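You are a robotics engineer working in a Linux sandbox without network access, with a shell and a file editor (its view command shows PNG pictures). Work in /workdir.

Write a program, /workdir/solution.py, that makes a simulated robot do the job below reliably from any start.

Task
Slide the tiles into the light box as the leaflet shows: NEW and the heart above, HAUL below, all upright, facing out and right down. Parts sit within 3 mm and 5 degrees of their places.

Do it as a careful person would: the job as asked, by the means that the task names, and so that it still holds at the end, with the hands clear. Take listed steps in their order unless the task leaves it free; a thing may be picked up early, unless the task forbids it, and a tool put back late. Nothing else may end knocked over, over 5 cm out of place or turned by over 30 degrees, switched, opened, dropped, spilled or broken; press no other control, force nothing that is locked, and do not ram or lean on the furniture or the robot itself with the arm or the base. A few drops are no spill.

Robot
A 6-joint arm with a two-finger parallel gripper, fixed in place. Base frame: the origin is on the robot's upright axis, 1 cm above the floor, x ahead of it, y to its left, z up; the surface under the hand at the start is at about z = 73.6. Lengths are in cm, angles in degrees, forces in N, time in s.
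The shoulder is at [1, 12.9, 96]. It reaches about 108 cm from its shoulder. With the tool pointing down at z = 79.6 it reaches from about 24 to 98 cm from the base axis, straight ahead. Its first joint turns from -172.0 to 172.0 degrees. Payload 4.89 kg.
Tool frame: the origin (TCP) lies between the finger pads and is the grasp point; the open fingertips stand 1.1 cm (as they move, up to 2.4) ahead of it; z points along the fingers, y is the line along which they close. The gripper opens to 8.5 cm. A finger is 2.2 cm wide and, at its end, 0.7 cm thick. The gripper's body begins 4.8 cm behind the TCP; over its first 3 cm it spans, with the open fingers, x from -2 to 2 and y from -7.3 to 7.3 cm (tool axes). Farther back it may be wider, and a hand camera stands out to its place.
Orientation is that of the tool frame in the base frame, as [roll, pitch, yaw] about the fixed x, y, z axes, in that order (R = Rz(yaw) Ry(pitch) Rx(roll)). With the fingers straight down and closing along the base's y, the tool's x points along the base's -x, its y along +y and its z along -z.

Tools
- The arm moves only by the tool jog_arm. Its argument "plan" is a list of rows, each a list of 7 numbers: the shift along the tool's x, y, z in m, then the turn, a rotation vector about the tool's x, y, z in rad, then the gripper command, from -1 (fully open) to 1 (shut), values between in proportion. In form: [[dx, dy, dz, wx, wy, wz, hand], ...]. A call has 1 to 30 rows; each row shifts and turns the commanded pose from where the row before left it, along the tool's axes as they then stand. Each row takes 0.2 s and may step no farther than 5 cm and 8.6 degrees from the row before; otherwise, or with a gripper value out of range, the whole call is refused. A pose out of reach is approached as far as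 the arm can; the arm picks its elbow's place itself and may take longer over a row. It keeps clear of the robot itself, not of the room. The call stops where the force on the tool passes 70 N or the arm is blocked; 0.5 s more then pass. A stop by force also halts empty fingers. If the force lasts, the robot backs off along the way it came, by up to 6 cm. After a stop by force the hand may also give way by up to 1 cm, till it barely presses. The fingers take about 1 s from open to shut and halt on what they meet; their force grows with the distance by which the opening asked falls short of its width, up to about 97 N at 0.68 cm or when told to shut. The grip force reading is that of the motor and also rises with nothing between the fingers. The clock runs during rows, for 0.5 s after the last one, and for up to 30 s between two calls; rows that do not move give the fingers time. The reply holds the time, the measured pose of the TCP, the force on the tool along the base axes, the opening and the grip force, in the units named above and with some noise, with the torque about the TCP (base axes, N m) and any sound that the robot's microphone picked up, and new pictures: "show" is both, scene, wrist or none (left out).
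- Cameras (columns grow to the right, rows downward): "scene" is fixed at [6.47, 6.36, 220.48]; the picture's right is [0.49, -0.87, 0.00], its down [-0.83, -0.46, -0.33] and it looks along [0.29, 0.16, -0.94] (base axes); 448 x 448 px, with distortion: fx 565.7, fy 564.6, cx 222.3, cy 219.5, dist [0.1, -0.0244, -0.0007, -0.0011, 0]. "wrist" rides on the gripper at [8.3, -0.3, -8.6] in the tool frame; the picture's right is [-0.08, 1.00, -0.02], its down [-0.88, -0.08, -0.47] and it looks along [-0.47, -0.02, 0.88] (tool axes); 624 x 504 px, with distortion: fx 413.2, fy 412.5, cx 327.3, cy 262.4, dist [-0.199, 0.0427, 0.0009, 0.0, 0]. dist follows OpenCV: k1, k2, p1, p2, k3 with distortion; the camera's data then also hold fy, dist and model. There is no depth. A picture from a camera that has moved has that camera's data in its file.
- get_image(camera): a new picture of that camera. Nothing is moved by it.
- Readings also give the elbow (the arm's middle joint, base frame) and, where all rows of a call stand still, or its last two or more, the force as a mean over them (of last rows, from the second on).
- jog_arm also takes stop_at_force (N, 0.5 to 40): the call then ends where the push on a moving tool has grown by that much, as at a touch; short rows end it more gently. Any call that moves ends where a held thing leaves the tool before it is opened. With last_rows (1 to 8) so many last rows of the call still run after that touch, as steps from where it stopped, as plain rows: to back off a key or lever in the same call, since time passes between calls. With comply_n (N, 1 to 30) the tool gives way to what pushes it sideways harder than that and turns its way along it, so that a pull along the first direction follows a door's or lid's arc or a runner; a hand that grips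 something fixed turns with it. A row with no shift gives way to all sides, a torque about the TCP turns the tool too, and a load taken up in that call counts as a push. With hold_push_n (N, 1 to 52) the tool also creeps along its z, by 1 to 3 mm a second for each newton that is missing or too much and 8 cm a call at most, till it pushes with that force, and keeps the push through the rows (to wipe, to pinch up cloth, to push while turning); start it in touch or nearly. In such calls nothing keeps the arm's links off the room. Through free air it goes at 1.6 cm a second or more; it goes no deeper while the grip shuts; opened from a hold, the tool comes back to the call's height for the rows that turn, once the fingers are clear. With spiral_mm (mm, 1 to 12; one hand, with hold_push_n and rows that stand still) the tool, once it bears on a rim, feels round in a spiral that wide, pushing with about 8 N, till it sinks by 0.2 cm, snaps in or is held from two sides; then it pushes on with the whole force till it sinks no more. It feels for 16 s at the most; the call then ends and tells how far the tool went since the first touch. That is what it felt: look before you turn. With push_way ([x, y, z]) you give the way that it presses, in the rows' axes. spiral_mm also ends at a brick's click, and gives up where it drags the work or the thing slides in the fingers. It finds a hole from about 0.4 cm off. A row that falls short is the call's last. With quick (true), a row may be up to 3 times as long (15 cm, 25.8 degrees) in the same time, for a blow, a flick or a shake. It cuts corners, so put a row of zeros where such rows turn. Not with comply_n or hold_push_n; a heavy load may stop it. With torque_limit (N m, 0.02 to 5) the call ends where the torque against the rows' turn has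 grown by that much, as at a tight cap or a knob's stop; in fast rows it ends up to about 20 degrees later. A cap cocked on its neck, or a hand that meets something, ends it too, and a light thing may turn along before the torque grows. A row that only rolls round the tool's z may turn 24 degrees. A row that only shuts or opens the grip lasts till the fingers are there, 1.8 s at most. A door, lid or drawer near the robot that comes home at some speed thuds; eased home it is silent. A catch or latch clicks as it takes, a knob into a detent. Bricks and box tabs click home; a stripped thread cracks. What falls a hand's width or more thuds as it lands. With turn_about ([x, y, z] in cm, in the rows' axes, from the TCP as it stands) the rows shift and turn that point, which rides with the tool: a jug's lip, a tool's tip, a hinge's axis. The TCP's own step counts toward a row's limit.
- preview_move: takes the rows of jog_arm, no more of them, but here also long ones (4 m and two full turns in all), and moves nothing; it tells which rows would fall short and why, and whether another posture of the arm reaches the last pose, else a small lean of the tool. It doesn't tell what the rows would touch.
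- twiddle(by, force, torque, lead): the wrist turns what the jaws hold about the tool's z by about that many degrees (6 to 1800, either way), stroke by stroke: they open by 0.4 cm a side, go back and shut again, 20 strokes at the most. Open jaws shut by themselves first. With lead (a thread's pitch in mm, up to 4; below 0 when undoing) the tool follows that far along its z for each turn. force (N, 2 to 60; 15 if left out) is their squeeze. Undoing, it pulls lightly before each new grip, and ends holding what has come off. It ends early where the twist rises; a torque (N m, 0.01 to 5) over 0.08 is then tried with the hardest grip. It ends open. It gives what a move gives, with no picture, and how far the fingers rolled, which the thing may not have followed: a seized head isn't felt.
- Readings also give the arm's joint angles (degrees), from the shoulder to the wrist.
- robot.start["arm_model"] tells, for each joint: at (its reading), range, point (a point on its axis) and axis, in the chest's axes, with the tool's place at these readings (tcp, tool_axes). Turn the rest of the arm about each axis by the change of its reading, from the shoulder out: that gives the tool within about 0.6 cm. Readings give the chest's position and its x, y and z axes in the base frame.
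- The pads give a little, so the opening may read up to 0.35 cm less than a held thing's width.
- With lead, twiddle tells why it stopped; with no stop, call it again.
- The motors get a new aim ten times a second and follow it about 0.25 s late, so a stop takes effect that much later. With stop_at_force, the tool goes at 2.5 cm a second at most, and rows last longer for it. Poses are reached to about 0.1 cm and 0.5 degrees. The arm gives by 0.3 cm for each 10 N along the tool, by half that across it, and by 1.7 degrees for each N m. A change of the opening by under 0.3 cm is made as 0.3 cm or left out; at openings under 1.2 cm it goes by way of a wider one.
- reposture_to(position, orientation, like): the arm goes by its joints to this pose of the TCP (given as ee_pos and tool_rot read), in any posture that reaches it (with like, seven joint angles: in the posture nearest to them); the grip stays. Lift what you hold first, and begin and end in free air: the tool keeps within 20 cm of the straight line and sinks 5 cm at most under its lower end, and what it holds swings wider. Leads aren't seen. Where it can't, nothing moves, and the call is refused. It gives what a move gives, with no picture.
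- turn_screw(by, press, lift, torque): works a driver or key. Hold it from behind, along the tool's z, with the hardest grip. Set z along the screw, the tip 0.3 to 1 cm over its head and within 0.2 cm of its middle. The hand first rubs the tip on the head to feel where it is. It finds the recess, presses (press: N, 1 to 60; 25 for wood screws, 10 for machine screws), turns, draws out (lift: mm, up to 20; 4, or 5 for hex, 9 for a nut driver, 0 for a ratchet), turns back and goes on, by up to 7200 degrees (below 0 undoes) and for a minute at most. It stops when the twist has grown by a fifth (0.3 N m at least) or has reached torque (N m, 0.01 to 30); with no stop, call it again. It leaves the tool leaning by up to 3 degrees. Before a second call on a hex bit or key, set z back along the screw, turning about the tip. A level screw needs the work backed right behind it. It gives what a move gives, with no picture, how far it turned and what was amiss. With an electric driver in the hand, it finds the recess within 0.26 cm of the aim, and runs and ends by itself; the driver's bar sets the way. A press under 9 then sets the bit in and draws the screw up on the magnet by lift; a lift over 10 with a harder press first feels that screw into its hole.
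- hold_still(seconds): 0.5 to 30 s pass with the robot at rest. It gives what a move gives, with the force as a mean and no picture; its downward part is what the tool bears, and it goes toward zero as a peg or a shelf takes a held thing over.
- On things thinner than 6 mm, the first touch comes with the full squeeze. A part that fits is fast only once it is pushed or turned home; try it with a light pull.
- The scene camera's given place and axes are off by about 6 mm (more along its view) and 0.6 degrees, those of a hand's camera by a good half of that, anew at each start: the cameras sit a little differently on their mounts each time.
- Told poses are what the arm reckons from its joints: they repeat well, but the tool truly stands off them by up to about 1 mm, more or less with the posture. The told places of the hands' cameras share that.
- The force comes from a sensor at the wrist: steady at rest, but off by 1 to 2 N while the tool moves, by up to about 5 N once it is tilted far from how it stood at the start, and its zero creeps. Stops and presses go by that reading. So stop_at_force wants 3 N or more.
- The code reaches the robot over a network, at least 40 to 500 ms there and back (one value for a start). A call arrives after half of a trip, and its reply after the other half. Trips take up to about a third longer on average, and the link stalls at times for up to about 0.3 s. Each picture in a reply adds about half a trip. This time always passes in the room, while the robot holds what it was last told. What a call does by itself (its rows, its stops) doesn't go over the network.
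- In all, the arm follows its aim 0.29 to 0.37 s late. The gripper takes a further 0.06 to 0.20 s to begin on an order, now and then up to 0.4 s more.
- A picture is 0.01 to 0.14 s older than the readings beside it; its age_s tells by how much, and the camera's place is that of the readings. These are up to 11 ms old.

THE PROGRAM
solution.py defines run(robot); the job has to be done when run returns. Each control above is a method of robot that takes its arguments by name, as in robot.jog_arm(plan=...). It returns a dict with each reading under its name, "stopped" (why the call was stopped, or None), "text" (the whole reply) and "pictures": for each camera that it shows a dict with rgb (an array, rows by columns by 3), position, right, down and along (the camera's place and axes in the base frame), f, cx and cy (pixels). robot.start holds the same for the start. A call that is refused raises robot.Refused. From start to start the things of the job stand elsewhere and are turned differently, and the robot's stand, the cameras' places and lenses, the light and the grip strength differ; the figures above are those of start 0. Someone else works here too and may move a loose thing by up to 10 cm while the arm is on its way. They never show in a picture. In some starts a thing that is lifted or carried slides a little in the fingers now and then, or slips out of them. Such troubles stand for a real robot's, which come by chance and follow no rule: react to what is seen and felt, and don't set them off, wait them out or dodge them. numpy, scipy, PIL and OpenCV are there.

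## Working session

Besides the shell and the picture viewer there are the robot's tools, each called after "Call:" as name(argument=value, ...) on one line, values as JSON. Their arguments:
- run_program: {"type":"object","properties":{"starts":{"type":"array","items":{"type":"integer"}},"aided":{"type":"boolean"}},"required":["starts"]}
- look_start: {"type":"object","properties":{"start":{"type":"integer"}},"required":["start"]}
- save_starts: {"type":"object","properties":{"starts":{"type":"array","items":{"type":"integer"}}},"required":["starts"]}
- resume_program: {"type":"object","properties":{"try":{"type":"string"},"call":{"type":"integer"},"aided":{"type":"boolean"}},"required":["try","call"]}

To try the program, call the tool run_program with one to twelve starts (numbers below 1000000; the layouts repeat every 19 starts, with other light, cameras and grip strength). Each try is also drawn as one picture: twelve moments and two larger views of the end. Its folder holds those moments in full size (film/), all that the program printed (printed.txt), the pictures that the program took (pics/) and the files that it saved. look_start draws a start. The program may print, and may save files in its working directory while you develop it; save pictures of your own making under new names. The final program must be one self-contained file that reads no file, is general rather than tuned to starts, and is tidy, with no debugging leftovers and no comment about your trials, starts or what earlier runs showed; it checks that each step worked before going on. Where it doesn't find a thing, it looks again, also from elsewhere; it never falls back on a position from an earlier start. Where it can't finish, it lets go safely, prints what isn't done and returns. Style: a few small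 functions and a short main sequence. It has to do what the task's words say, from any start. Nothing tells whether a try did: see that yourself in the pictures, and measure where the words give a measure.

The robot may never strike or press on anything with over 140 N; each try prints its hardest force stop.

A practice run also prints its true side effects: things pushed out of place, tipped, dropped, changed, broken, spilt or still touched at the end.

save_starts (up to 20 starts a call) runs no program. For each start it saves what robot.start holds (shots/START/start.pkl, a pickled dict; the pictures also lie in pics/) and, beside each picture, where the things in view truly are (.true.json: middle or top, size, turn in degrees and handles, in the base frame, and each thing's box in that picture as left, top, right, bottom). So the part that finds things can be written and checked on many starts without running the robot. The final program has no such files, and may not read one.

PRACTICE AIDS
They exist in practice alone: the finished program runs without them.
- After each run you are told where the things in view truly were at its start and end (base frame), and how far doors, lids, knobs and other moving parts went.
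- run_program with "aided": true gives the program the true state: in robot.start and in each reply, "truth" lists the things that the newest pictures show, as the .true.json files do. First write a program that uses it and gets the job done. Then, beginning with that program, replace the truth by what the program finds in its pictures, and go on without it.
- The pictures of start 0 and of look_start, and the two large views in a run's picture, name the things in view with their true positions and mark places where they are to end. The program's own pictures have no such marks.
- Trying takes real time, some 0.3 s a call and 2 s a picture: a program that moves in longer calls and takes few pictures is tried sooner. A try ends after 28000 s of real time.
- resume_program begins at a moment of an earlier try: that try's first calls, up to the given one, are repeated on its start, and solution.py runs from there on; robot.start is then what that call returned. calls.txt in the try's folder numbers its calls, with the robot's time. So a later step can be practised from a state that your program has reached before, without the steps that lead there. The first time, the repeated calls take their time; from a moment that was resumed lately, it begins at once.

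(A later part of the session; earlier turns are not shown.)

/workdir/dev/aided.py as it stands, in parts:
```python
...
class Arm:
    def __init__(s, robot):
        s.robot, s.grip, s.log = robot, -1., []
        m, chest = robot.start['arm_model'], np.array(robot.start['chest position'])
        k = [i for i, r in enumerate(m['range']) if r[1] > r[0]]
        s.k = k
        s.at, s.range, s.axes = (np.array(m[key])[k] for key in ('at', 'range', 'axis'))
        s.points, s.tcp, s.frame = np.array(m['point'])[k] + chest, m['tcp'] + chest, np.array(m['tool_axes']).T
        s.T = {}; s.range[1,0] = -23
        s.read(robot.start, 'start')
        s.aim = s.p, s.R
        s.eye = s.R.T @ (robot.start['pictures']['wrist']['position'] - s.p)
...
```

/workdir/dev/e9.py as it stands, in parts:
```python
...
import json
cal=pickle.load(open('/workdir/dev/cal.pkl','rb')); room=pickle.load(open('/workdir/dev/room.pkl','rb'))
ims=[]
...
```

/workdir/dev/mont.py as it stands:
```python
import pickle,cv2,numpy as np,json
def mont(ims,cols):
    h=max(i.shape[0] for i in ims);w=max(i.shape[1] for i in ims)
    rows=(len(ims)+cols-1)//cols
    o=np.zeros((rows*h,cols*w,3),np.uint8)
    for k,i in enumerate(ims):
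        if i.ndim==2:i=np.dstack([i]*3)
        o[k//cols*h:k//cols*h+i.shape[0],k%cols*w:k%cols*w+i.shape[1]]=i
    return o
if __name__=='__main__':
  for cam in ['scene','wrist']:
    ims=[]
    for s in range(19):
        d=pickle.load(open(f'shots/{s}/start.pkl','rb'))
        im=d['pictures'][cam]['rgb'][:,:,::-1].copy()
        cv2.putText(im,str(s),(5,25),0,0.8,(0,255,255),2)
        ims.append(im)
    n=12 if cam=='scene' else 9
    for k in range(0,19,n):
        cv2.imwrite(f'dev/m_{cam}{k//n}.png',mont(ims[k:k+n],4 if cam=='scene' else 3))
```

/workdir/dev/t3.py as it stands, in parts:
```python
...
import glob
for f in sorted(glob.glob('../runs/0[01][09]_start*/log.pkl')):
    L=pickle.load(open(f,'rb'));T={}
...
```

```bash
cd /workdir && cat > src/a_geo.py <<'EOF'
"""Slide the letter tiles into the light box: NEW and the heart above, HAUL below.

Things are found by fitting block models to the edges in wrist pictures. A tile that can't go straight
into its slot (far away, fallen or unread) is first stood on the free desk. Units: cm, degrees, N.
"""
import copy

import cv2
import numpy as np
from numpy.linalg import inv, norm
from scipy.optimize import least_squares
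from scipy.spatial.transform import Rotation


class Setback(Exception):
    """A step didn't work."""


# ---------------------------------------------------------------- geometry

def place(x=0, y=0, z=0, yaw=0, pitch=0, roll=0):
    """A 4x4 pose, or a stack of them if the arguments are arrays."""
    values = np.stack(np.broadcast_arrays(x, y, z, roll, pitch, yaw), -1).astype(float)
    pose = np.tile(np.eye(4), values.shape[:-1] + (1, 1))
    pose[..., :3, :3] = Rotation.from_euler('xyz', values[..., 3:], degrees=True).as_matrix()
    pose[..., :3, 3] = values[..., :3]
    return pose


def apply(pose, points):
    return np.asarray(points) @ pose[..., :3, :3].swapaxes(-1, -2) + pose[..., None, :3, 3]


def turn_of(pose):
    return Rotation.from_matrix(pose[..., :3, :3]).as_rotvec()


def grid(*axes):
    return np.stack(np.meshgrid(*axes, indexing='ij'), -1).reshape(-1, len(axes)).astype(float)


def unit(vector):
    return vector / (norm(vector, axis=-1, keepdims=True) + 1e-9)


def bearing(vector):
    return np.degrees(np.arctan2(vector[1], vector[0]))


def wrap(angle):
    return (angle + 180) % 360 - 180


def ramp(value, zero, one):
    return np.clip((value - zero) / (one - zero), 0, 1)


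class Body:
    """A rigid thing made of blocks (x0, x1, y0, y1, z0, z1), with points along their edges."""

    def __init__(self, blocks, step):
        self.blocks, self.pose, self.letter = np.sort(np.reshape(blocks, (-1, 3, 2))), np.eye(4), None
        points, along = [], []
        for block in self.blocks:
            for axis, (low, high) in enumerate(block):
                ticks = np.linspace(low, high, 2 * int((high - low) / step) + 3)[1::2]
                points.append(grid(*block[:axis], ticks, *block[axis + 1:]))
                along.append(np.tile(np.eye(3)[axis], (len(points[-1]), 1)))
        self.points, self.along = np.concatenate(points), np.concatenate(along)

    def at(self, pose):
        body = copy.copy(self)
        body.pose = pose
        return body

    def distance(self, points):
        local = apply(inv(self.pose), points)[:, None]
        beyond = np.maximum(self.blocks[..., 0] - local, local - self.blocks[..., 1])
        return (norm(np.maximum(beyond, 0), axis=2) + np.minimum(beyond.max(2), 0)).min(1)

    def gap(self, other):
        return min(a.distance(apply(b.pose, b.points)).min() for a, b in ((self, other), (other, self)))

    def hides(self, eye, points, reach=0.995):
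        """Whether the body cuts the lines of sight from the eye to the points."""
        local = apply(inv(self.pose), np.vstack([eye, points]))
        cuts = (self.blocks - local[0, :, None]).T[..., None] / (local[1:] - local[0] + 1e-9).T[:, None]
        enter, leave = cuts.min(0).max(0), cuts.max(0).min(0)
        return ((0 < enter) & (enter < np.minimum(leave, reach))).any(0)

    def outline(self, eye):
        """Edge points on the silhouette (own frame) and the way outward at each (base frame)."""
        points = apply(self.pose, self.points)
        side = np.cross(unit(points - eye), self.along @ self.pose[:3, :3].T)
        left, right = (self.hides(eye, points + 0.01 * way * unit(side), 9) for way in (-1, 1))
        keep = (left != right) & (norm(side, axis=1) > 0.2)
        return self.points[keep], (unit(side) * np.where(left, 1, -1)[:, None])[keep]


def rim(xs, ys, zs, inset, count):
    """For points round a rectangle: each point, one a little along the rim and one inside it."""
    corners = grid(xs, ys, zs)[[0, 1, 3, 2], None]
    sides = np.roll(corners, -1, 0) - corners
    points = corners + sides * np.linspace(0, 1, 2 * count + 1)[1::2, None]
    return np.reshape([points, points + 0.1 * unit(sides), points + inset * unit(np.roll(sides, -1, 0))], (3, -1, 3))


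def glyph(stroke, width=10):
    """A dark letter on white, drawn from a stroke of x, y pairs in mm."""
    canvas = np.full((76, 80), 255, np.uint8)
    cv2.polylines(canvas, [np.int32(np.reshape(stroke, (-1, 2)) * (2, -2) + (40, 38))], False, 0, width - 1)
    return cv2.GaussianBlur(np.float32(canvas), (0, 0), 2)


def fingertip(width):
    """How far the fingertips stand ahead of the TCP at this opening."""
    return np.sqrt(5.715 ** 2 - (width / 2 - 0.5) ** 2) - 3.3


# ---------------------------------------------------------------- the things (x right, y back, z up)

TILE = Body([(-2.5, 2.5, -0.15, 0.15, -3.6, 3.6)], 0.4)
BOX = Body([(-12.55, 12.55, -5.82, 5.7, 0.3, 1.15), (-11.97, 11.97, -3.8, 4.68, 1.15, 7.38),
            (-11.97, 11.97, 1.2, 4.68, 7.38, 14.58), (-12, 12, -4.5, -3.8, 1.15, 2.8), (-12, 12, 0.5, 1.2, 8.8, 10)]
           + [(x - 0.6, x + 0.6, y, y + 0.7, z, z + 4.5)
              for x in np.arange(-2, 3) * 5.7 for y, z in ((-4.5, 2.8), (0.5, 10))], 0.6)
BOARD = Body([(-57.5, 57.5, -17.5, 17.5, -0.01, 0)], 1)
RACKS = Body([(-50, -20, -17, 0, -1, 1.5), (25, 55, -12, 10, -1, 1.5)], 200)
LEAFLET = Body([(-21, 21, 0, 0.4, 0, 29.7)], 1)
# Round the board: the desk, the board's two wings, two walls, the cabinet and the shelf.
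ROOM = Body([(-60, 58, -43, 18, -9, -1.2), (-57.5, 7, -17.5, 18, -9, -0.3), (25, 58, -17.5, 18, -9, -0.3),
             (-120, 70, 17.5, 40, -9, 90), (57.5, 80, -70, 18, -9, 90), (-120, -59, -47, 18, -9, 22),
             (-120, 58, -18, 18, 68, 90)], 200)

TILE_RIM = rim((-2.5, 2.5), 0, (-3.6, 3.6), 0.7, 5)
BOX_RIM = np.hstack([rim((-12, 12), (1.2, 4.7), 14.6, 1.2, 5), rim((-12, 12), (-3.8, 1.2), 7.4, 1.2, 5),
                     rim((-12.6, 12.6), (-5.8, 5.8), 0, 1.2, 5)])
BOARD_RIM = rim((-57.5, 57.5), (-17.5, 17.5), 0, 2.5, 12)
LEAFLET_RIM = rim((-21, 21), 0, (0, 29.7), 0.8, 12)

GLYPHS = {
    'N': glyph([-8, -11, -8, 11, -6, 10, 6, -10, 8, -11, 8, 11]),
    'E': glyph([9, 10, -7, 10, -7, 0, 8, 0, -7, 0, -7, -10, 9, -10]),
    'W': glyph([-14, 11, -8, -11, 0, 11, 8, -11, 14, 11]),
    'heart': glyph([-9, 7, 0, -4, 9, 7, 0, 2, -9, 7], 34),
    'H': glyph([-8, -11, -8, 11, -8, 0, 8, 0, 8, 11, 8, -11]),
    'A': glyph([-9, -11, 0, 11, 9, -11, 6, -4, -6, -4]),
    'U': glyph([-8, 11, -8, -5, -5, -10, 0, -11, 5, -10, 8, -5, 8, 11]),
    'L': glyph([-6, 11, -6, -11, 8, -11]),
    'O': glyph([0, 11, -7, 8, -10, 0, -7, -8, 0, -11, 7, -8, 10, 0, 7, 8, 0, 11]),
    'T': glyph([-9, 10, 9, 10, 0, 10, 0, -11]),
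}
# Where each tile sits in the box, in the leaflet's order.
SEATS = {letter: place(5.7 * (column - 1.5), y, z)
         for row, y, z in ((('N', 'E', 'W', 'heart'), 1, 13), (('H', 'A', 'U', 'L'), -4, 5.8))
         for column, letter in enumerate(row)}
SLOT_DEPTH = 5.2
EOF
cat > src/b_see.py <<'EOF'
from a_geo import *


# ---------------------------------------------------------------- pictures

class View:
    """A wrist picture. All views share the correction of the camera's mount and its white point."""
    mount, white = np.eye(4), np.full(3, 220.0)

    def __init__(self, picture, hand):
        self.lens, self.hand = picture, hand
        self.rgb = cv2.GaussianBlur(np.float32(picture['rgb']), (0, 0), 0.7)
        self.told = place(*picture['position'])
        self.told[:3, :3] = np.transpose([picture[axis] for axis in ('right', 'down', 'along')])

    @property
    def eye(self):
        return (self.told @ View.mount)[:3, 3]

    def project(self, points):
        k1, k2, p1, p2 = self.lens['dist'][:4]
        local = apply(inv(self.told @ View.mount), np.reshape(points, (-1, 3)))
        x, y = np.clip(local[:, :2] / np.maximum(local[:, 2:], 1e-3), -2, 2).T
        r2 = x * x + y * y
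        gain = np.where(r2 < 1.8, 1 + k1 * r2 + k2 * r2 * r2 + 2 * p1 * y + 2 * p2 * x, 2)
        column = self.lens['f'] * (x * gain + p2 * r2) + self.lens['cx']
        row = self.lens['fy'] * (y * gain + p1 * r2) + self.lens['cy']
        return np.stack([column, row], -1).reshape(np.shape(points)[:-1] + (2,))

    def frames(self, pixels):
        middle = np.array(self.rgb.shape[1::-1]) / 2
        return (abs(pixels[..., 0] - middle[0]) < middle[0] - 5) & (abs(pixels[..., 1] - middle[1]) < middle[1] - 5)

    def sees(self, points, things):
        hidden = [body.hides(self.eye, points) for body in (self.hand, *things)]
        return self.frames(self.project(points)) & ~np.any(hidden, 0)

    def sample(self, pixels):
        return cv2.remap(self.rgb, np.float32(pixels), None, cv2.INTER_LINEAR, borderMode=cv2.BORDER_REPLICATE)

    def lookup(self, image, pixels):
        framed = self.frames(pixels)
        index = np.rint(pixels * framed[..., None]).astype(int)
        return image[index[..., 1], index[..., 0]] * framed

    def colour(self, name):
        """Per pixel: 1 for the named colour, -1 for one that rules it out, 0 for neither."""
        red, green, blue = np.log((cv2.GaussianBlur(self.rgb, (0, 0), 1.2) + 1) / View.white).transpose(2, 0, 1)
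        rosy, woody = ramp(red - green, 0.13, 0.22), ramp(green - blue, 0.11, 0.19)
        light = ramp(green, -1, -0.75)
        return {'black': 1 - 2 * light, 'white': light * (1 - 2 * np.maximum(rosy, woody)),
                'pink': light * (rosy * (1 - woody) * (red - green < 0.45) - woody)}[name]

    def edges(self, blur):
        """Strength and direction (as a doubled complex angle) of the edges near each pixel."""
        gy, gx = np.gradient(cv2.GaussianBlur(self.rgb, (0, 0), 1), axis=(0, 1))
        field = ((gx + 1j * gy) ** 2).sum(2) / ((gx * gx + gy * gy).sum(2) + 60)
        return cv2.GaussianBlur(np.dstack([field.real, field.imag]), (0, 0), blur) @ (1, 1j)

    def match(self, body, others, reach):
        """Points of the body's visible outline, the edge pixels found for them, their normals and distances."""
        local, outward = body.outline(self.eye)
        points = apply(body.pose, local)
        seen = self.sees(points + 0.2 * outward, others) & self.sees(points - 0.1 * outward, others)
        pixels = self.project(points)
        along = unit(self.project(points + 0.01 * np.cross(unit(points - self.eye), outward)) - pixels)
        normal = along[:, ::-1] * (1, -1)
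        steps = np.arange(-reach - 1, reach + 1.1, 0.25)
        across = pixels[:, None] + steps[:, None] * normal[:, None]
        profile = np.mean([self.sample(across + shift * along[:, None]) for shift in range(-2, 3)], 0)
        drop, steps = profile[:, :-8] - profile[:, 8:], steps[5:-5]
        darker = body.blocks is BOX.blocks
        strength = norm(drop, axis=2) * np.where((drop.sum(2) < 0) == darker, 1, 0.4)
        middle = strength[:, 1:-1]
        peaks = (middle >= strength[:, :-2]) & (middle > strength[:, 2:]) & (middle > 5)
        offset = steps[(peaks * np.sqrt(middle) * np.exp(-(steps / reach) ** 2)).argmax(1)]
        return local[seen], (pixels + offset[:, None] * normal)[seen], (normal * peaks.any(1)[:, None])[seen], offset[seen]


def fit(body, views, others, give, reaches, calibrate=False):
    """Move the body, by about give per axis, till its outline lies on the edges in the views."""
    start, mount = body.pose, View.mount

    def misfit(change):
        body.pose = start @ place(*change[:6] * give)
        if calibrate:
            View.mount = mount @ place(*change[6:])
        return np.concatenate([0.3 * change] + [((view.project(apply(body.pose, local)) - pixels) * normal).sum(1)
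                                                for view, (local, pixels, normal, _) in zip(views, matches)])

    change = np.zeros(12 if calibrate else 6)
    for reach in reaches:
        matches = [view.match(body, others, reach) for view in views]
        change = least_squares(misfit, change, loss='cauchy', f_scale=reach / 4, max_nfev=12).x
        misfit(change)


def support(body, views, others):
    """The share of the body's visible outline that lies on edges in the views."""
    offsets = np.concatenate([view.match(body, others, 4)[3] for view in views])
    return np.sum(abs(offsets) < 1.6) / (len(offsets) + 4)


def search(face, colour, views, poses, give, blur, accept, patience):
    """Yield what accept makes of the poses at which a face of this colour shows its rim best."""
    maps = [(view, view.colour(colour), view.edges(blur)) for view in views]

    def score(poses):
        points = apply(poses, face[:, None])
        total, count = 0, 1
        for view, tint, edges in maps:
            on, beside, within = view.project(points)
            edge = -(view.lookup(edges, on) * (unit(beside - on) @ (1, -1j)) ** 2).real
            inside = view.lookup(tint, within)
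            total += (inside * np.where(inside > 0, edge, 0.3)).mean(1)
            count += view.frames(on).mean(1)
        return total / count

    scores = np.concatenate([score(part) for part in np.array_split(poses, len(poses) // 500 + 1)])
    marks, random = apply(poses, face[0, ::5]), np.random.default_rng(0)
    while patience and scores.max(initial=0) > 0.02:
        alike = norm(marks - marks[scores.argmax()], axis=2).max(1) < 4 * give[0]
        best = poses[alike][np.argsort(-scores[alike])[:8]]
        for shrink in np.geomspace(1, 0.2, 7):
            jitter = random.normal(size=(30 * len(best), 6)) * give * shrink
            tries = np.concatenate([best, best.repeat(30, 0) @ place(*jitter.T)])
            best = tries[np.argsort(-score(tries))[:8]]
        scores[alike], found = -1, accept(best[0])
        if found:
            scores[found.distance(poses[:, :3, 3]) < 1.5] = -1
            yield found
        else:
            patience -= 1


def legible(pose, eye):
    """Whether a letter on a face at this pose is big enough to read from the eye."""
    sight = eye - pose[:3, 3]
    return -sight @ pose[:3, 1] > 0.009 * (sight ** 2).sum(-1)


def read(pose, views, others):
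    """Every letter's match with a face at this pose, best first: (score, letter, height error)."""
    face = grid(np.arange(2.3, -2.26, -0.05), -0.15, np.arange(-2.3, 2.26, 0.05))[:, ::-1].reshape(92, 92, 3)
    matches = []
    for view in views:
        if legible(pose, view.eye) and view.sees(apply(pose, grid((-1.2, 0, 1.2), -0.2, (-1.2, 0, 1.2))), others).all():
            patch = np.log(view.sample(view.project(apply(pose, face)))[..., 1] + 20)
            for letter, template in GLYPHS.items():
                _, score, _, (_, row) = cv2.minMaxLoc(cv2.matchTemplate(patch, template, cv2.TM_CCOEFF_NORMED))
                matches.append((score, letter, (8 - row) * 0.05))
    return sorted(matches, reverse=True)
EOF
cat > src/c_arm.py <<'EOF'
from b_see import *


# ---------------------------------------------------------------- the arm

class Arm:
    """Moves the hand, and what it holds, round the things that the scene knows."""

    def __init__(self, robot, scene):
        model, chest = robot.start['arm_model'], np.array(robot.start['chest position'])
        joints = [i for i, (low, high) in enumerate(model['range']) if high > low]
        self.zero, self.limits, self.axes = (np.array(model[key], float)[joints] for key in ('at', 'range', 'axis'))
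        self.limits += (10, -10)
        self.limits[1, 0] = -13  # leaning farther back, the upper arm nears the robot's body
        self.pivots, self.home = np.array(model['point'])[joints] + chest, place(*(model['tcp'] + chest))
        self.home[:3, :3] = np.transpose(model['tool_axes'])
        self.robot, self.scene, self.grip = robot, scene, None
        self.note(robot.start)
        self.aim, self.opening = self.pose, 8.5
        self.camera = apply(inv(self.pose), [robot.start['pictures']['wrist']['position']])[0]

    def note(self, reply):
        self.pose, self.width = place(*reply['ee_pos'], *reply['tool_rot'][::-1]), reply['gripper_width']

    def hand(self, width):
        tip, (x, y, z) = fingertip(width), self.camera
        fingers = [(-half, half, side * width / 2, side * (width / 2 + thick), tip - back, tip - front)
                   for side in (-1, 1) for half, thick, front, back in ((1.1, 0.8, 0, 2), (1.2, 1.5, 2, 4), (2, 3.6, 4, 6.5))]
        return Body(fingers + [(-2.1, 2.1, -7.3, 7.3, -8, tip - 6.5), (-4.2, 4.2, -6, 6, -18, -7),
                               (2, x + 3, y - 3, y + 3, z - 5, z + 1.2)], 1)

    def chain(self, angles):
        """The tool's pose and each joint's pivot and axis at these joint angles."""
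        moved, pivots, axes = np.eye(4), [], []
        for pivot, axis, angle in zip(self.pivots, self.axes, np.radians(angles - self.zero)):
            pivots.append(moved[:3, :3] @ pivot + moved[:3, 3])
            axes.append(moved[:3, :3] @ axis)
            moved[:3, :3] = moved[:3, :3] @ cv2.Rodrigues(axis * angle)[0]
            moved[:3, 3] = pivots[-1] - moved[:3, :3] @ pivot
        return moved @ self.home, np.array(pivots), np.array(axes)

    def solve(self, pose):
        """Joint angles for a pose of the tool, and whether they reach it within their limits."""
        swing = bearing(pose[:, 3]) - 10
        angles = np.array([swing, 10, 85, 95, 90, wrap(swing + 90 - bearing(pose[:, 1]))])
        for _ in range(16):
            tool, pivots, axes = self.chain(angles)
            error = np.r_[(pose - tool)[:3, 3] / 30, cv2.Rodrigues(pose[:3, :3] @ tool[:3, :3].T)[0][:, 0]]
            if abs(error).max() < 1e-3:
                return angles, np.all((self.limits[:, 0] < angles) & (angles < self.limits[:, 1]))
            rates = np.c_[np.cross(axes, tool[:3, 3] - pivots) / 30, axes]
            change = np.degrees(np.linalg.solve(rates @ rates.T + 1e-4 * np.eye(6), rates @ error))
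            angles += change * min(1, 20 / abs(change).max())
            angles[2], angles[5] = max(angles[2], 5), wrap(angles[5])
        return angles, False

    def clears(self, pose, parts, things, margin):
        """Whether the tool can take this pose with its parts and the wrist clear of the things."""
        angles, reached = self.solve(pose)
        return reached and all(
            thing.distance(self.chain(angles)[1][2:]).min() > 7
            and all(part.at(pose @ part.pose).gap(thing) > margin for part in parts) for thing in things)

    def line(self, start, goal, step):
        """Poses along a straight line, spinning the way round that the last joint allows."""
        first, last = self.solve(start)[0], self.solve(goal)[0]
        spin = wrap(bearing(goal[:, 1]) - bearing(start[:, 1]))
        spin += 360 * round((last[0] - last[5] - first[0] + first[5] - spin) / 360)
        lean, shift = turn_of(inv(start) @ place(yaw=-spin) @ goal), (goal - start)[:3, 3]
        count = int(max(norm(shift) / step, (abs(spin) + np.degrees(norm(lean))) / 8)) + 1
        share = np.minimum(np.arange(1, count + 2) / count, 1)
        poses = place(yaw=spin * share) @ start
        poses[:, :3, :3] = poses[:, :3, :3] @ Rotation.from_rotvec(np.outer(share, lean)).as_matrix()
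        poses[:, :3, 3] = start[:3, 3] + np.outer(share, shift)
        return poses

    def follow(self, poses, **options):
        """Run through the poses; False if a touch or a limit ends it early."""
        steps = inv(np.concatenate([[self.aim], poses[:-1]])) @ poses
        rows = np.c_[steps[:, :3, 3] / 100, turn_of(steps), np.full(len(steps), 1 - self.opening / 4.25)]
        for first in range(0, len(rows), 30):
            reply = self.robot.jog_arm(plan=rows[first:first + 30].tolist(), **options)
            self.note(reply)
            short = reply['stopped'] or 'out of reach' in reply['text']
            self.aim = self.pose if short else poses[first:first + 30][-1]
            if self.grip and not self.grip.holds(self.width):
                self.grip = None
                raise Setback('the tile slipped out of the fingers')
            if short:
                return False
        return True

    def go(self, goal, step=2, **options):
        return self.follow(self.line(self.aim, goal, step), **options)

    def trim(self):
        """Take out what the measured pose lacks of the aim."""
        goal, self.aim = self.aim, self.pose
        self.go(goal)

    def jaws(self, opening):
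        self.opening = opening
        self.go(self.aim)

    def above(self, pose):
        """A pose at travelling height over this one, nearer in or farther out if it has to be."""
        rise = max(self.scene.room.pose[2, 3] + 28 - pose[2, 3], 0)
        raised = [place(*(out * unit(pose[:2, 3])), rise) @ pose for out in (0, -3, 3, -6, -9)]
        return next((high for high in raised if self.solve(high)[1]), raised[0])

    def route(self, goal):
        """A free path to the goal: straight, over the top, or by way of the middle of the arm's reach."""
        parts = [self.hand(max(self.opening, self.width))] + ([TILE.at(inv(self.grip.pose))] if self.grip else [])
        ends = [self.above(self.aim), self.above(goal)]
        hubs = [place(*(62 * unit(end[:2, 3])), end[2, 3], bearing(end[:, 1]) - 90, 180) for end in ends]
        for stops in ([], ends, [ends[0], *hubs, ends[1]])[bool(self.grip):]:
            poses = np.concatenate([self.line(a, b, 4) for a, b in zip([self.aim, *stops], [*stops, goal])])
            margins = np.minimum(0.25 * norm((poses - self.aim)[:, :3, 3], axis=1) - 0.5, 1.2)
            if all(self.clears(pose, parts, self.scene.things(), margin) for pose, margin in zip(poses[1:], margins[1:])):
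                return poses
        return None

    def travel(self, goal):
        poses = self.route(goal)
        if poses is None or not self.follow(poses):
            raise Setback('the way is not free')

    def picture(self):
        self.go(self.aim)
        return View(self.robot.get_image(camera='wrist')['pictures']['wrist'], self.hand(self.width).at(self.pose))

    def look(self, target, wish, subject=None, face=None):
        """A list with a picture of the target from about target + wish, or an empty one if there is no such view."""
        azimuth, polar, scale, yaw = grid(range(0, 360, 15), range(2, 60, 6), (0.85, 1, 1.3), range(0, 360, 30)).T
        back = place(yaw=azimuth, pitch=polar)[:, :3, 2]
        eyes, poses = target + back * scale[:, None] * norm(wish), place(yaw=yaw, pitch=180)
        gaze = poses[:, :3, :3] @ unit(np.array([-0.35, 0, 1]))
        lean = np.arccos(np.clip(-(gaze * back).sum(1), -1, 1))
        poses[:, :3, :3] = Rotation.from_rotvec(unit(np.cross(back, gaze)) * lean[:, None]).as_matrix() @ poses[:, :3, :3]
        poses[:, :3, 3] = eyes - poses[:, :3, :3] @ self.camera
        off = norm(eyes - target - wish, axis=1)
        cost = off + 8 * lean + abs(wrap(yaw + 90 - bearing(self.aim[:, 1]))) / 60
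        usable = (off < 1.2 * norm(wish)) & (lean < 0.8) & (face is None or legible(face, eyes))
        for spot in target + grid((-1, 1), (-1, 1), 0.5) if face is None else apply(face, grid((-1.5, 1.5), -0.2, (-1.5, 1.5))):
            usable &= ~np.any([thing.hides(spot, eyes) for thing in self.scene.things(subject)], 0)
        hand = [self.hand(max(self.opening, self.width))]
        for pose in poses[usable][np.argsort(cost[usable])]:
            if self.clears(pose, hand, self.scene.things(), 2) and (path := self.route(pose)) is not None:
                return [self.picture()] if self.follow(path) else []
        return []
EOF
cat > src/d_find.py <<'EOF'
from c_arm import *


# ---------------------------------------------------------------- finding things

class Scene:
    """What has been found so far."""

    def __init__(self):
        self.room = self.leaflet = self.box = None
        self.tiles, self.seated = [], []

    def seat(self, letter):
        return self.box.pose @ SEATS[letter]

    def things(self, but=None):
        seated = [TILE.at(self.seat(letter)) for letter in self.seated]
        return [thing for thing in (self.room, self.leaflet, self.box, *self.tiles, *seated) if thing not in (None, but)]


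def find_one(name, model, face, colour, views, poses, give, others):
    """The best supported placing of a model, starting from these poses."""
    def accept(pose):
        body = model.at(pose)
        fit(body, views, others, give, (14, 9, 5, 3))
        return body

    found = [body for _, body in zip(range(3), search(face, colour, views, poses, give, 7, accept, 1))]
    if not found:
        raise Setback(f'the {name} is not in sight')
    return max(found, key=lambda body: support(body, views, others))


def find_fixtures(scene, views):
    """Find the board, which places the furniture, and the leaflet and the light box."""
    spots = place(*grid(range(35, 90, 2), range(5, 70, 2), 75, range(-75, -10, 4)).T)
    board = find_one('board', BOARD, BOARD_RIM, 'pink', views, spots, (1.5, 1.5, 1, 2, 0, 0), []).pose
    spots = board @ place(*grid(range(-40, 42, 2), range(-36, 14, 2), 0, range(0, 360, 12)).T)
    box = find_one('light box', BOX, BOX_RIM, 'black', views, spots, (1, 1, 1, 5, 0, 0), [])
    spots = board @ place(*grid(np.arange(-45, 45, 1.5), np.arange(-15, 9, 1.5), 0.6, range(-20, 21, 5), 0, -30).T)
    leaflet = find_one('leaflet', LEAFLET, LEAFLET_RIM, 'white', views, spots, (0.7, 0.7, 0.2, 1, 0, 0), [box])
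    scene.room, scene.leaflet, scene.box = ROOM.at(board), leaflet, box


def survey(arm, scene):
    """Look along the desk and round the box, and calibrate the camera on the box. Returns the views."""
    for radius in (51, 54, 52):
        sweep = [place(6, 0, 109, swing) @ place(radius, pitch=162) for swing in (85, 67, 49, 31, 13)]
        views = []
        for pose in sweep:
            arm.travel(pose) if scene.room else arm.go(pose, 4)
            views.append(arm.picture())
        pixels = np.concatenate([view.rgb[::4, ::4].reshape(-1, 3) for view in views])
        View.white = np.median(pixels[pixels.min(1) >= np.percentile(pixels.min(1), 94)], 0)
        find_fixtures(scene, views)
        box, close = scene.box, []
        for wish in ((0, -16, 24), (15, -6, 23), (0, 0, 27), (-15, -6, 23)):
            close += arm.look(box.pose[:3, 3] + (0, 0, 9), box.pose[:3, :3] @ wish, box)
        fit(box, views + close, scene.things(box)[2:], (1, 1, 1, 3, 1, 1), (24, 16, 10, 6, 3, 2), calibrate=True)
        if len(close) > 2 and all(support(box, [view], scene.things(box)[2:]) > 0.55 for view in close):
            find_fixtures(scene, views + close)
            scene.box = box
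            return views + close
        View.mount = np.eye(4)
    raise Setback('the light box could not be measured')


def measure(scene, tile, views):
    """Fit a tile to the views and square it up if it stands or lies level. False if it isn't there."""
    others = scene.things(tile) + ([RACKS.at(scene.room.pose)] if abs(tile.pose[2, 2]) > 0.95 else [])
    fit(tile, views, others, (0.5, 0.5, 0.3, 4, 2, 2), (8, 5, 3))
    roll, pitch, yaw = Rotation.from_matrix(tile.pose[:3, :3]).as_euler('xyz', degrees=True)
    pitch, roll = (90 * round(angle / 90) if abs(wrap(4 * angle)) < 10 else angle for angle in (pitch, roll))
    tile.pose = place(*tile.pose[:3, 3], yaw, pitch, roll)
    fit(tile, views, others, (0.3, 0.3, 0.3, 0, 0, 0), (3, 2))
    return support(tile, views, others) > 0.65


def name_tile(scene, tile, views):
    """Read the tile's letter if a view shows it, and turn its pose to match."""
    readings = [(score - handicap, letter, tile.pose @ flip)
                for flip, handicap in ((place(), 0), (place(yaw=180), 0), (place(pitch=180), 0.06), (place(roll=180), 0.06))
                for score, letter, _ in read(tile.pose @ flip, views, scene.things(tile))[:1]]
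    score, letter, pose = max(readings, key=lambda reading: reading[0], default=(0, None, None))
    if score > 0.72:
        tile.letter, tile.pose = letter, pose


def find_tiles(scene, views, points, turns):
    """Add the tiles that the views show with their upper part at one of the points, in about one of the turns."""
    def accept(pose):
        tile = TILE.at(pose)
        if measure(scene, tile, views) and scene.leaflet.distance(tile.pose[None, :3, 3])[0] > 0.6 \
                and all(tile.gap(thing) > -0.4 for thing in scene.things()) \
                and all(norm((tile.pose - thing.pose)[:3, 3]) > 1.5 for thing in scene.things()):
            return tile

    votes = [view.sees(points, scene.things()) * view.lookup(view.colour('white'), view.project(points)) for view in views]
    points = points[(np.sum(votes, 0) > 0.9) & (np.sum(np.less(votes, -0.5), 0) <= len(views) // 6)]
    poses = np.reshape([place(*point) @ turns @ place(z=-2.6) for point in points], (-1, 4, 4))
    for tile in search(TILE_RIM, 'white', views, poses, (0.5, 0.5, 0.4, 7, 4, 4), 3, accept, 15):
        scene.tiles.append(tile)
        tile.views = list(views)
EOF
cat > dev/ev.py <<'EOF'
import sys,pickle,time,glob,types
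sys.path[:0]=['/workdir/src','/workdir/dev']
from d_find import *
import d_find
from mont import mont
RUNS=['runs/009_start17']+['runs/010_start%d'%i for i in (1,5,6,8,10,15)]
def load(run):
    L=pickle.load(open('/workdir/'+run+'/log.pkl','rb')); vs=[]; T={}
    arm=Arm(types.SimpleNamespace(start=L[0]),Scene())
    for i,r in enumerate(L):
        if 'ee_pos' in r: arm.note(r)
        if 'wrist' in r['pictures']:
            for t in r.get('truth',[]):
                if 'yaw' in t: T[t['name']]=t
            v=View(r['pictures']['wrist'],arm.hand(arm.width).at(arm.pose)); v.tag=r['tag']; v.T=dict(T); v.r=r; v.i=i; vs.append(v)
    View.mount=np.eye(4)
    px=np.concatenate([v.rgb[::4,::4].reshape(-1,3) for v in vs[1:6]])
    View.white=np.median(px[px.min(1)>=np.percentile(px.min(1),94)],0)
    return vs
def draw(v,bodies,others=[],sc=1,allp=False):
    im=cv2.resize(v.lens['rgb'][...,::-1],None,fx=sc,fy=sc,interpolation=cv2.INTER_CUBIC)
    for b in bodies:
        P=apply(b.pose,b.points if allp else b.outline(v.eye)[0])
        if not len(P): continue
        ok=v.sees(P,[o for o in others if o is not b])
        for u in v.project(P[ok]): cv2.circle(im,tuple(np.int32(((u+.5)*sc-.5)*16)),14,(0,255,0),-1,cv2.LINE_AA,4)
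    im=im[::-1,::-1].copy(); cv2.putText(im,'%s %s'%(v.i,v.tag),(5,20),0,.6,(0,255,255),1); return im
def tpose(t,dz=0): return place(*np.add(t['centre'],[0,0,dz]),t['yaw'])
def err(A,B):
    D=inv(A)@B; return np.round(np.r_[D[:3,3],np.degrees(turn_of(D))],2)
np.set_printoptions(suppress=True,linewidth=170,precision=2,legacy='1.25')
EOF
cat > dev/f1.py <<'EOF'
from ev import *
for run in (sys.argv[1:] or RUNS):
    vs=load(run); sc=Scene(); t0=time.time()
    arc=vs[1:6]; close=[v for v in vs if v.tag=='box']; fr=[v for v in vs if v.tag=='front']; bk=[v for v in vs if v.tag=='back']
    find_fixtures(sc,arc); box=sc.box; l0=sc.leaflet.pose; r0=sc.room.pose
    fit(box,arc+close,[],(1,1,1,3,1,1),(24,16,10,6,3,2),True)
    find_fixtures(sc,arc+close); sc.box=box
    print(run,err(tpose(close[0].T['light box'],-7.3),box.pose),[round(support(box,[v],[]),2) for v in close],'leaf',err(sc.room.pose,sc.leaflet.pose),err(l0,sc.leaflet.pose)[:3],err(r0,sc.room.pose)[:3],round(time.time()-t0))
    log=[]
    def m(scene,tile,views,m0=measure):
        ok=m0(scene,tile,views); log.append((round(support(tile,views,scene.things(tile)+[RACKS.at(scene.room.pose)]),2))); return ok
    d_find.measure=m
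    find_tiles(sc,arc+close+fr,apply(sc.room.pose,grid(np.arange(-58,58,.7),np.arange(-40,17,.7),6)),place(yaw=np.arange(0,180,15)))
    T={n:tpose(t) for n,t in (fr or close)[-1].T.items() if 'tile' in n}
    print('  ',len(sc.tiles),log,round(time.time()-t0)); out=[]
    for t in sc.tiles:
        name_tile(sc,t,arc+close+fr+bk)
        n=min(T,key=lambda n:norm(T[n][:3,3]-t.pose[:3,3])); R=read(t.pose,arc+close+fr+bk,sc.things(t)); R2=[r for r in R if r[1]!=R[0][1]]
        e=err(T[n],t.pose)
        out.append('%s=%s %.2f/%.2f d%.2f a%.0f'%(n.split()[-2],t.letter,R[0][0] if R else 0,R2[0][0] if R else 0,norm(e[:3]),norm(e[3:])))
    print('  ',' | '.join(out))
EOF
python3 dev/f1.py
```

```text
runs/009_start17 [-0.01  0.    0.   -0.15  0.61  0.4 ] [0.91, 0.94, 0.97, 0.97, 0.95, 0.97] leaf [-29.96  -2.38   0.67 -30.    -0.03  -0.09] [-0.49 -0.27 -0.17] [-0.46 -0.06 -0.15] 18
   5 [0.44, 0.44, 0.44, 0.92, 0.46, 0.42, 0.0, 0.44, 0.96, 0.47, 0.93, 0.61, 0.71, 0.94, 0.92, 0.2, 0.48, 0.67, 0.95, 0.26] 36
   heart=heart 0.98/0.65 d0.17 a1 | o=O 0.88/0.75 d0.15 a1 | u=U 0.94/0.75 d0.16 a0 | n=N 0.81/0.71 d0.10 a1 | n=None 0.00/0.00 d10.76 a72
runs/010_start1 [ 0.14  0.09 -0.06  0.03 -0.17 -0.02] [0.91, 0.97, 0.95] leaf [-30.09  -2.38   0.84 -30.    -0.1   -0.39] [-0.3  -0.56  0.27] [-0.37 -0.22  0.36] 17
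   13 [0.88, 0.9, 0.69, 0.61, 0.63, 0.96, 0.96, 0.91, 0.8, 0.6, 0.97, 0.74, 0.95, 0.6, 0.97, 0.91, 0.65, 0.65, 0.93, 0.75, 0.85, 0.74, 0.9, 0.67, 0.46, 0.38, 0.87, 0.63] 33
   a=A 0.95/0.62 d0.14 a1 | w=None 0.00/0.00 d13.93 a71 | l=L 0.94/0.68 d0.15 a0 | o=O 0.89/0.77 d0.14 a1 | w=W 0.78/0.53 d0.09 a2 | t=T 0.86/0.43 d0.21 a1 | h=None 0.00/0.00 d7.82 a91 | heart=heart 0.97/0.64 d0.12 a0 | h=H 0.81/0.70 d0.10 a0 | o=None 0.00/0.00 d5.46 a175 | e=E 0.86/0.83 d0.06 a3 | n=N 0.88/0.76 d0.08 a1 | w=None 0.00/0.00 d5.29 a11
runs/010_start5 [-0.07 -0.   -0.04  0.01  0.02 -0.11] [0.84, 0.9, 0.95, 0.9] leaf [-30.03  -2.36   0.61 -30.    -0.02  -0.09] [0.18 0.45 0.29] [0.23 0.27 0.3 ] 16
   14 [0.94, 0.96, 0.98, 0.97, 0.94, 0.93, 0.81, 0.96, 0.96, 0.97, 0.96, 0.86, 0.96, 0.27, 0.55, 0.98, 0.49, 0.69, 0.79, 0.23, 0.81, 0.82, 0.5, 0.25, 0.61, 0.65, 0.81, 0.55, 0.87] 34
   heart=heart 0.95/0.63 d0.14 a0 | h=H 0.95/0.83 d0.12 a0 | e=E 0.86/0.79 d0.14 a0 | w=W 0.86/0.57 d0.26 a2 | l=L 0.91/0.62 d0.27 a1 | o=O 0.89/0.76 d0.29 a2 | w=None 0.00/0.00 d8.55 a85 | a=A 0.79/0.49 d0.17 a0 | t=T 0.85/0.44 d0.16 a1 | n=N 0.93/0.78 d0.10 a1 | w=None 0.00/0.00 d8.15 a26 | o=None 0.00/0.00 d5.71 a176 | u=None 0.00/0.00 d0.13 a1 | a=None 0.00/0.00 d28.28 a7
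runs/010_start6 [ 0.05  0.01 -0.08  0.06  0.01  0.37] [0.87, 0.94, 0.97, 0.9] leaf [-30.1   -2.4    0.66 -30.    -0.08  -0.31] [-0.3   1.06 -0.33] [-0.33  0.62 -0.58] 18
   9 [0.95, 0.96, 0.7, 0.61, 0.46, 0.95, 0.95, 0.97, 0.94, 0.89, 0.63, 0.52, 0.37, 0.57, 0.96, 0.62, 0.9, 0.7, 0.71, 0.8, 0.97, 0.64, 0.39, 0.92] 34
   o=O 0.88/0.77 d0.05 a2 | w=W 0.94/0.62 d0.06 a0 | e=E 0.89/0.81 d0.11 a0 | u=U 0.91/0.74 d0.07 a3 | heart=heart 0.89/0.59 d0.05 a2 | t=T 0.87/0.44 d0.06 a0 | o=None 0.00/0.00 d5.30 a174 | u=None 0.00/0.00 d12.31 a111 | h=H 0.92/0.79 d0.08 a3
runs/010_start8 [-0.03  0.01 -0.1  -0.06  0.09 -0.18] [0.84, 0.97, 0.91] leaf [-29.98  -2.42   0.88 -30.    -0.12  -0.44] [ 0.2  -1.04  0.27] [-0.09  0.14  0.63] 18
   12 [0.92, 0.98, 0.64, 0.82, 0.91, 0.0, 0.58, 0.67, 0.95, 0.82, 0.94, 0.0, 0.45, 0.85, 0.0, 0.44, 0.42, 0.83, 0.82, 0.2, 0.96, 0.9, 0.6, 0.96, 0.23, 0.61, 0.83] 33
   heart=None 0.00/0.00 d0.28 a0 | a=None 0.00/0.00 d0.11 a0 | e=None 0.00/0.00 d7.05 a75 | e=None 0.00/0.00 d0.04 a3 | e=None 0.00/0.00 d7.71 a15 | w=W 0.91/0.59 d0.13 a1 | o=O 0.86/0.74 d0.06 a3 | w=None 0.00/0.00 d6.72 a114 | e=None 0.00/0.00 d19.23 a70 | u=None 0.00/0.00 d0.09 a177 | o=None 0.00/0.00 d5.42 a175 | t=T 0.87/0.47 d0.14 a0
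runs/010_start10 [-0.05  0.01 -0.04  0.04  0.08 -0.14] [0.78, 0.9, 0.95, 0.89] leaf [-30.04  -1.98   1.27 -30.    -0.02  -0.07] [0.05 0.13 1.29] [ 0.24 -0.08 -0.18] 17
   10 [0.91, 0.93, 0.7, 0.94, 0.96, 0.95, 0.95, 0.9, 0.57, 0.76, 0.79, 0.27, 0.69, 0.67, 0.83, 0.9, 0.8, 0.82, 0.92, 0.52, 0.62, 0.61, 0.79, 0.06, 0.5] 33
   heart=heart 0.91/0.59 d0.05 a1 | n=N 0.93/0.81 d0.13 a2 | l=L 0.75/0.48 d0.12 a0 | h=H 0.94/0.81 d0.09 a0 | o=None 0.00/0.00 d5.46 a174 | o=O 0.88/0.76 d0.07 a2 | n=None 0.00/0.00 d9.35 a99 | a=None 0.00/0.00 d5.72 a23 | a=A 0.79/0.50 d0.18 a3 | w=W 0.86/0.55 d0.02 a2
runs/010_start15 [ 0.03  0.11 -0.11 -0.16  0.45 -0.42] [0.91, 0.97, 0.93] leaf [-30.04  -2.37   0.6  -30.    -0.05  -0.17] [-0.22  0.63 -0.45] [-0.26  0.34 -0.66] 17
   16 [0.95, 0.94, 0.95, 0.94, 0.97, 0.96, 0.92, 0.82, 0.48, 0.96, 0.36, 0.89, 0.39, 0.46, 0.58, 0.57, 0.75, 0.95, 0.95, 0.0, 0.73, 0.66, 0.76, 0.86, 0.15, 0.96, 0.76, 0.92, 0.43, 0.56, 0.44] 35
   heart=heart 0.95/0.61 d0.08 a2 | a=A 0.93/0.60 d0.16 a0 | n=N 0.91/0.79 d0.15 a2 | l=L 0.92/0.66 d0.12 a1 | o=O 0.88/0.74 d0.16 a2 | h=H 0.94/0.80 d0.17 a1 | n=None 0.00/0.00 d6.97 a101 | e=E 0.79/0.73 d0.17 a0 | o=None 0.00/0.00 d6.59 a172 | e=None 0.00/0.00 d5.38 a18 | o=None 0.00/0.00 d5.67 a175 | t=T 0.86/0.44 d0.14 a1 | n=None 0.00/0.00 d16.34 a105 | n=None 0.00/0.00 d5.99 a171 | u=U 0.92/0.75 d0.16 a1 | e=None 0.00/0.00 d26.19 a9
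```

```bash
cd /workdir && cat > dev/f2.py <<'EOF'
from ev import *
G=pickle.load(open('/workdir/dev/glyphs.pkl','rb'))
def glyph(stroke, width=8):
    canvas = np.full((76, 80), 255, np.uint8)
    cv2.polylines(canvas[13:63] if width<10 else canvas, [np.int32(np.reshape(stroke, (-1, 2)) * (2, -2) + (40, 25 if width<10 else 38))], False, 0, width)
    return cv2.GaussianBlur(np.float32(canvas), (0, 0), 2.5)
GL = {
    'N': glyph([-8, -13, -8, 13, 8, -13, 8, 13]),
    'E': glyph([9, 10.5, -7, 10.5, -7, 0, 8, 0, -7, 0, -7, -10.5, 9, -10.5]),
    'W': glyph([-14.5, 13, -7.5, -13, 0, 13, 7.5, -13, 14.5, 13]),
    'heart': glyph([-9, 7, 0, -4, 9, 7, 0, 2, -9, 7], 34),
    'H': glyph([-8, -13, -8, 13, -8, 0, 8, 0, 8, 13, 8, -13]),
    'A': glyph([-10, -13, 0, 13, 10, -13, 6, -4, -6, -4]),
    'U': glyph([-8, 13, -8, -5, -5, -10, 0, -11, 5, -10, 8, -5, 8, 13]),
    'L': glyph([-6, 13, -6, -10.5, 8, -10.5]),
    'O': glyph([0, 11, -7, 8, -10, 0, -7, -8, 0, -11, 7, -8, 10, 0, 7, 8, 0, 11]),
    'T': glyph([-9, 10.5, 9, 10.5, 0, 10.5, 0, -13]),
}
for mode in range(3):
  print('mode',mode)
  for n,g in sorted(G.items()):
    k='heart' if 'heart' in n else n.split()[1].upper(); S=[]
    for q,a in g:
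        p=a[34:126,14:106,1]
        if mode==0: p=np.log(p+20)
        if mode==1: p=p/np.percentile(p,85,axis=1,keepdims=True)
        if mode==2: p=np.minimum(p/np.percentile(p,85,axis=1,keepdims=True),1)
        p=np.float32(p)
        s={l+f:cv2.matchTemplate(pp,t,cv2.TM_CCOEFF_NORMED).max() for l,t in GL.items() for f,pp in (('',p),('^',p[::-1,::-1].copy())) if not (f and l in 'NHO')}
        me=s.pop(k); o=max(s,key=s.get); S.append((me-s[o],me,o))
    S.sort(); print('  ',k,'min score %.2f'%min(s[1] for s in S),['%.2f %.2f %s'%s for s in S[:3]])
EOF
python3 dev/f2.py
```

```text
mode 0
   heart min score 0.88 ['0.23 0.88 heart^', '0.28 0.94 A^', '0.30 0.97 A^']
   A min score 0.81 ['0.22 0.82 heart^', '0.23 0.81 heart^', '0.33 0.94 heart^']
   E min score 0.82 ['0.08 0.90 L', '0.09 0.91 L', '0.11 0.82 L']
   H min score 0.83 ['0.12 0.83 N', '0.14 0.96 N', '0.14 0.93 N']
   L min score 0.90 ['0.26 0.92 U', '0.27 0.96 U', '0.27 0.90 T^']
   N min score 0.81 ['0.14 0.81 H', '0.14 0.86 H', '0.14 0.82 H']
   O min score 0.82 ['0.10 0.84 U', '0.11 0.85 U', '0.11 0.86 U']
   T min score 0.88 ['0.19 0.89 T^', '0.19 0.88 T^', '0.20 0.90 T^']
   U min score 0.84 ['0.19 0.84 O', '0.19 0.87 O', '0.20 0.92 O']
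   W min score 0.81 ['0.27 0.81 heart^', '0.32 0.88 A', '0.34 0.87 A']
mode 1
   heart min score 0.96 ['0.32 0.97 A^', '0.33 0.98 A^', '0.33 0.97 A^']
   A min score 0.93 ['0.32 0.95 U^', '0.32 0.93 U^', '0.33 0.98 heart^']
   E min score 0.93 ['0.16 0.95 L', '0.17 0.95 L', '0.17 0.93 L']
   H min score 0.95 ['0.14 0.95 N', '0.14 0.97 N', '0.14 0.98 N']
   L min score 0.94 ['0.26 0.97 U', '0.26 0.94 U', '0.26 0.98 E']
   N min score 0.92 ['0.15 0.96 H', '0.15 0.93 H', '0.15 0.95 H']
   O min score 0.86 ['0.12 0.87 U', '0.12 0.88 U^', '0.12 0.89 U^']
   T min score 0.96 ['0.26 0.97 L^', '0.28 0.96 L^', '0.28 0.97 L^']
   U min score 0.95 ['0.19 0.95 O', '0.19 0.95 O', '0.19 0.95 O']
   W min score 0.92 ['0.34 0.93 A', '0.34 0.92 A', '0.36 0.92 A']
mode 2
   heart min score 0.96 ['0.32 0.97 A^', '0.33 0.98 A^', '0.33 0.97 A^']
   A min score 0.93 ['0.32 0.95 U^', '0.32 0.93 U^', '0.33 0.98 heart^']
   E min score 0.93 ['0.16 0.95 L', '0.17 0.96 L', '0.17 0.93 L']
   H min score 0.95 ['0.14 0.95 N', '0.14 0.97 N', '0.14 0.98 N']
   L min score 0.95 ['0.25 0.95 U', '0.26 0.98 E', '0.26 0.97 U']
   N min score 0.92 ['0.15 0.96 H', '0.15 0.93 H', '0.15 0.95 H']
   O min score 0.86 ['0.12 0.88 U^', '0.12 0.87 U', '0.12 0.89 U^']
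   T min score 0.96 ['0.26 0.97 L^', '0.28 0.96 L^', '0.28 0.98 L^']
   U min score 0.95 ['0.19 0.95 O', '0.19 0.95 O', '0.20 0.95 O']
   W min score 0.92 ['0.34 0.93 A', '0.34 0.92 A', '0.36 0.92 A']
```

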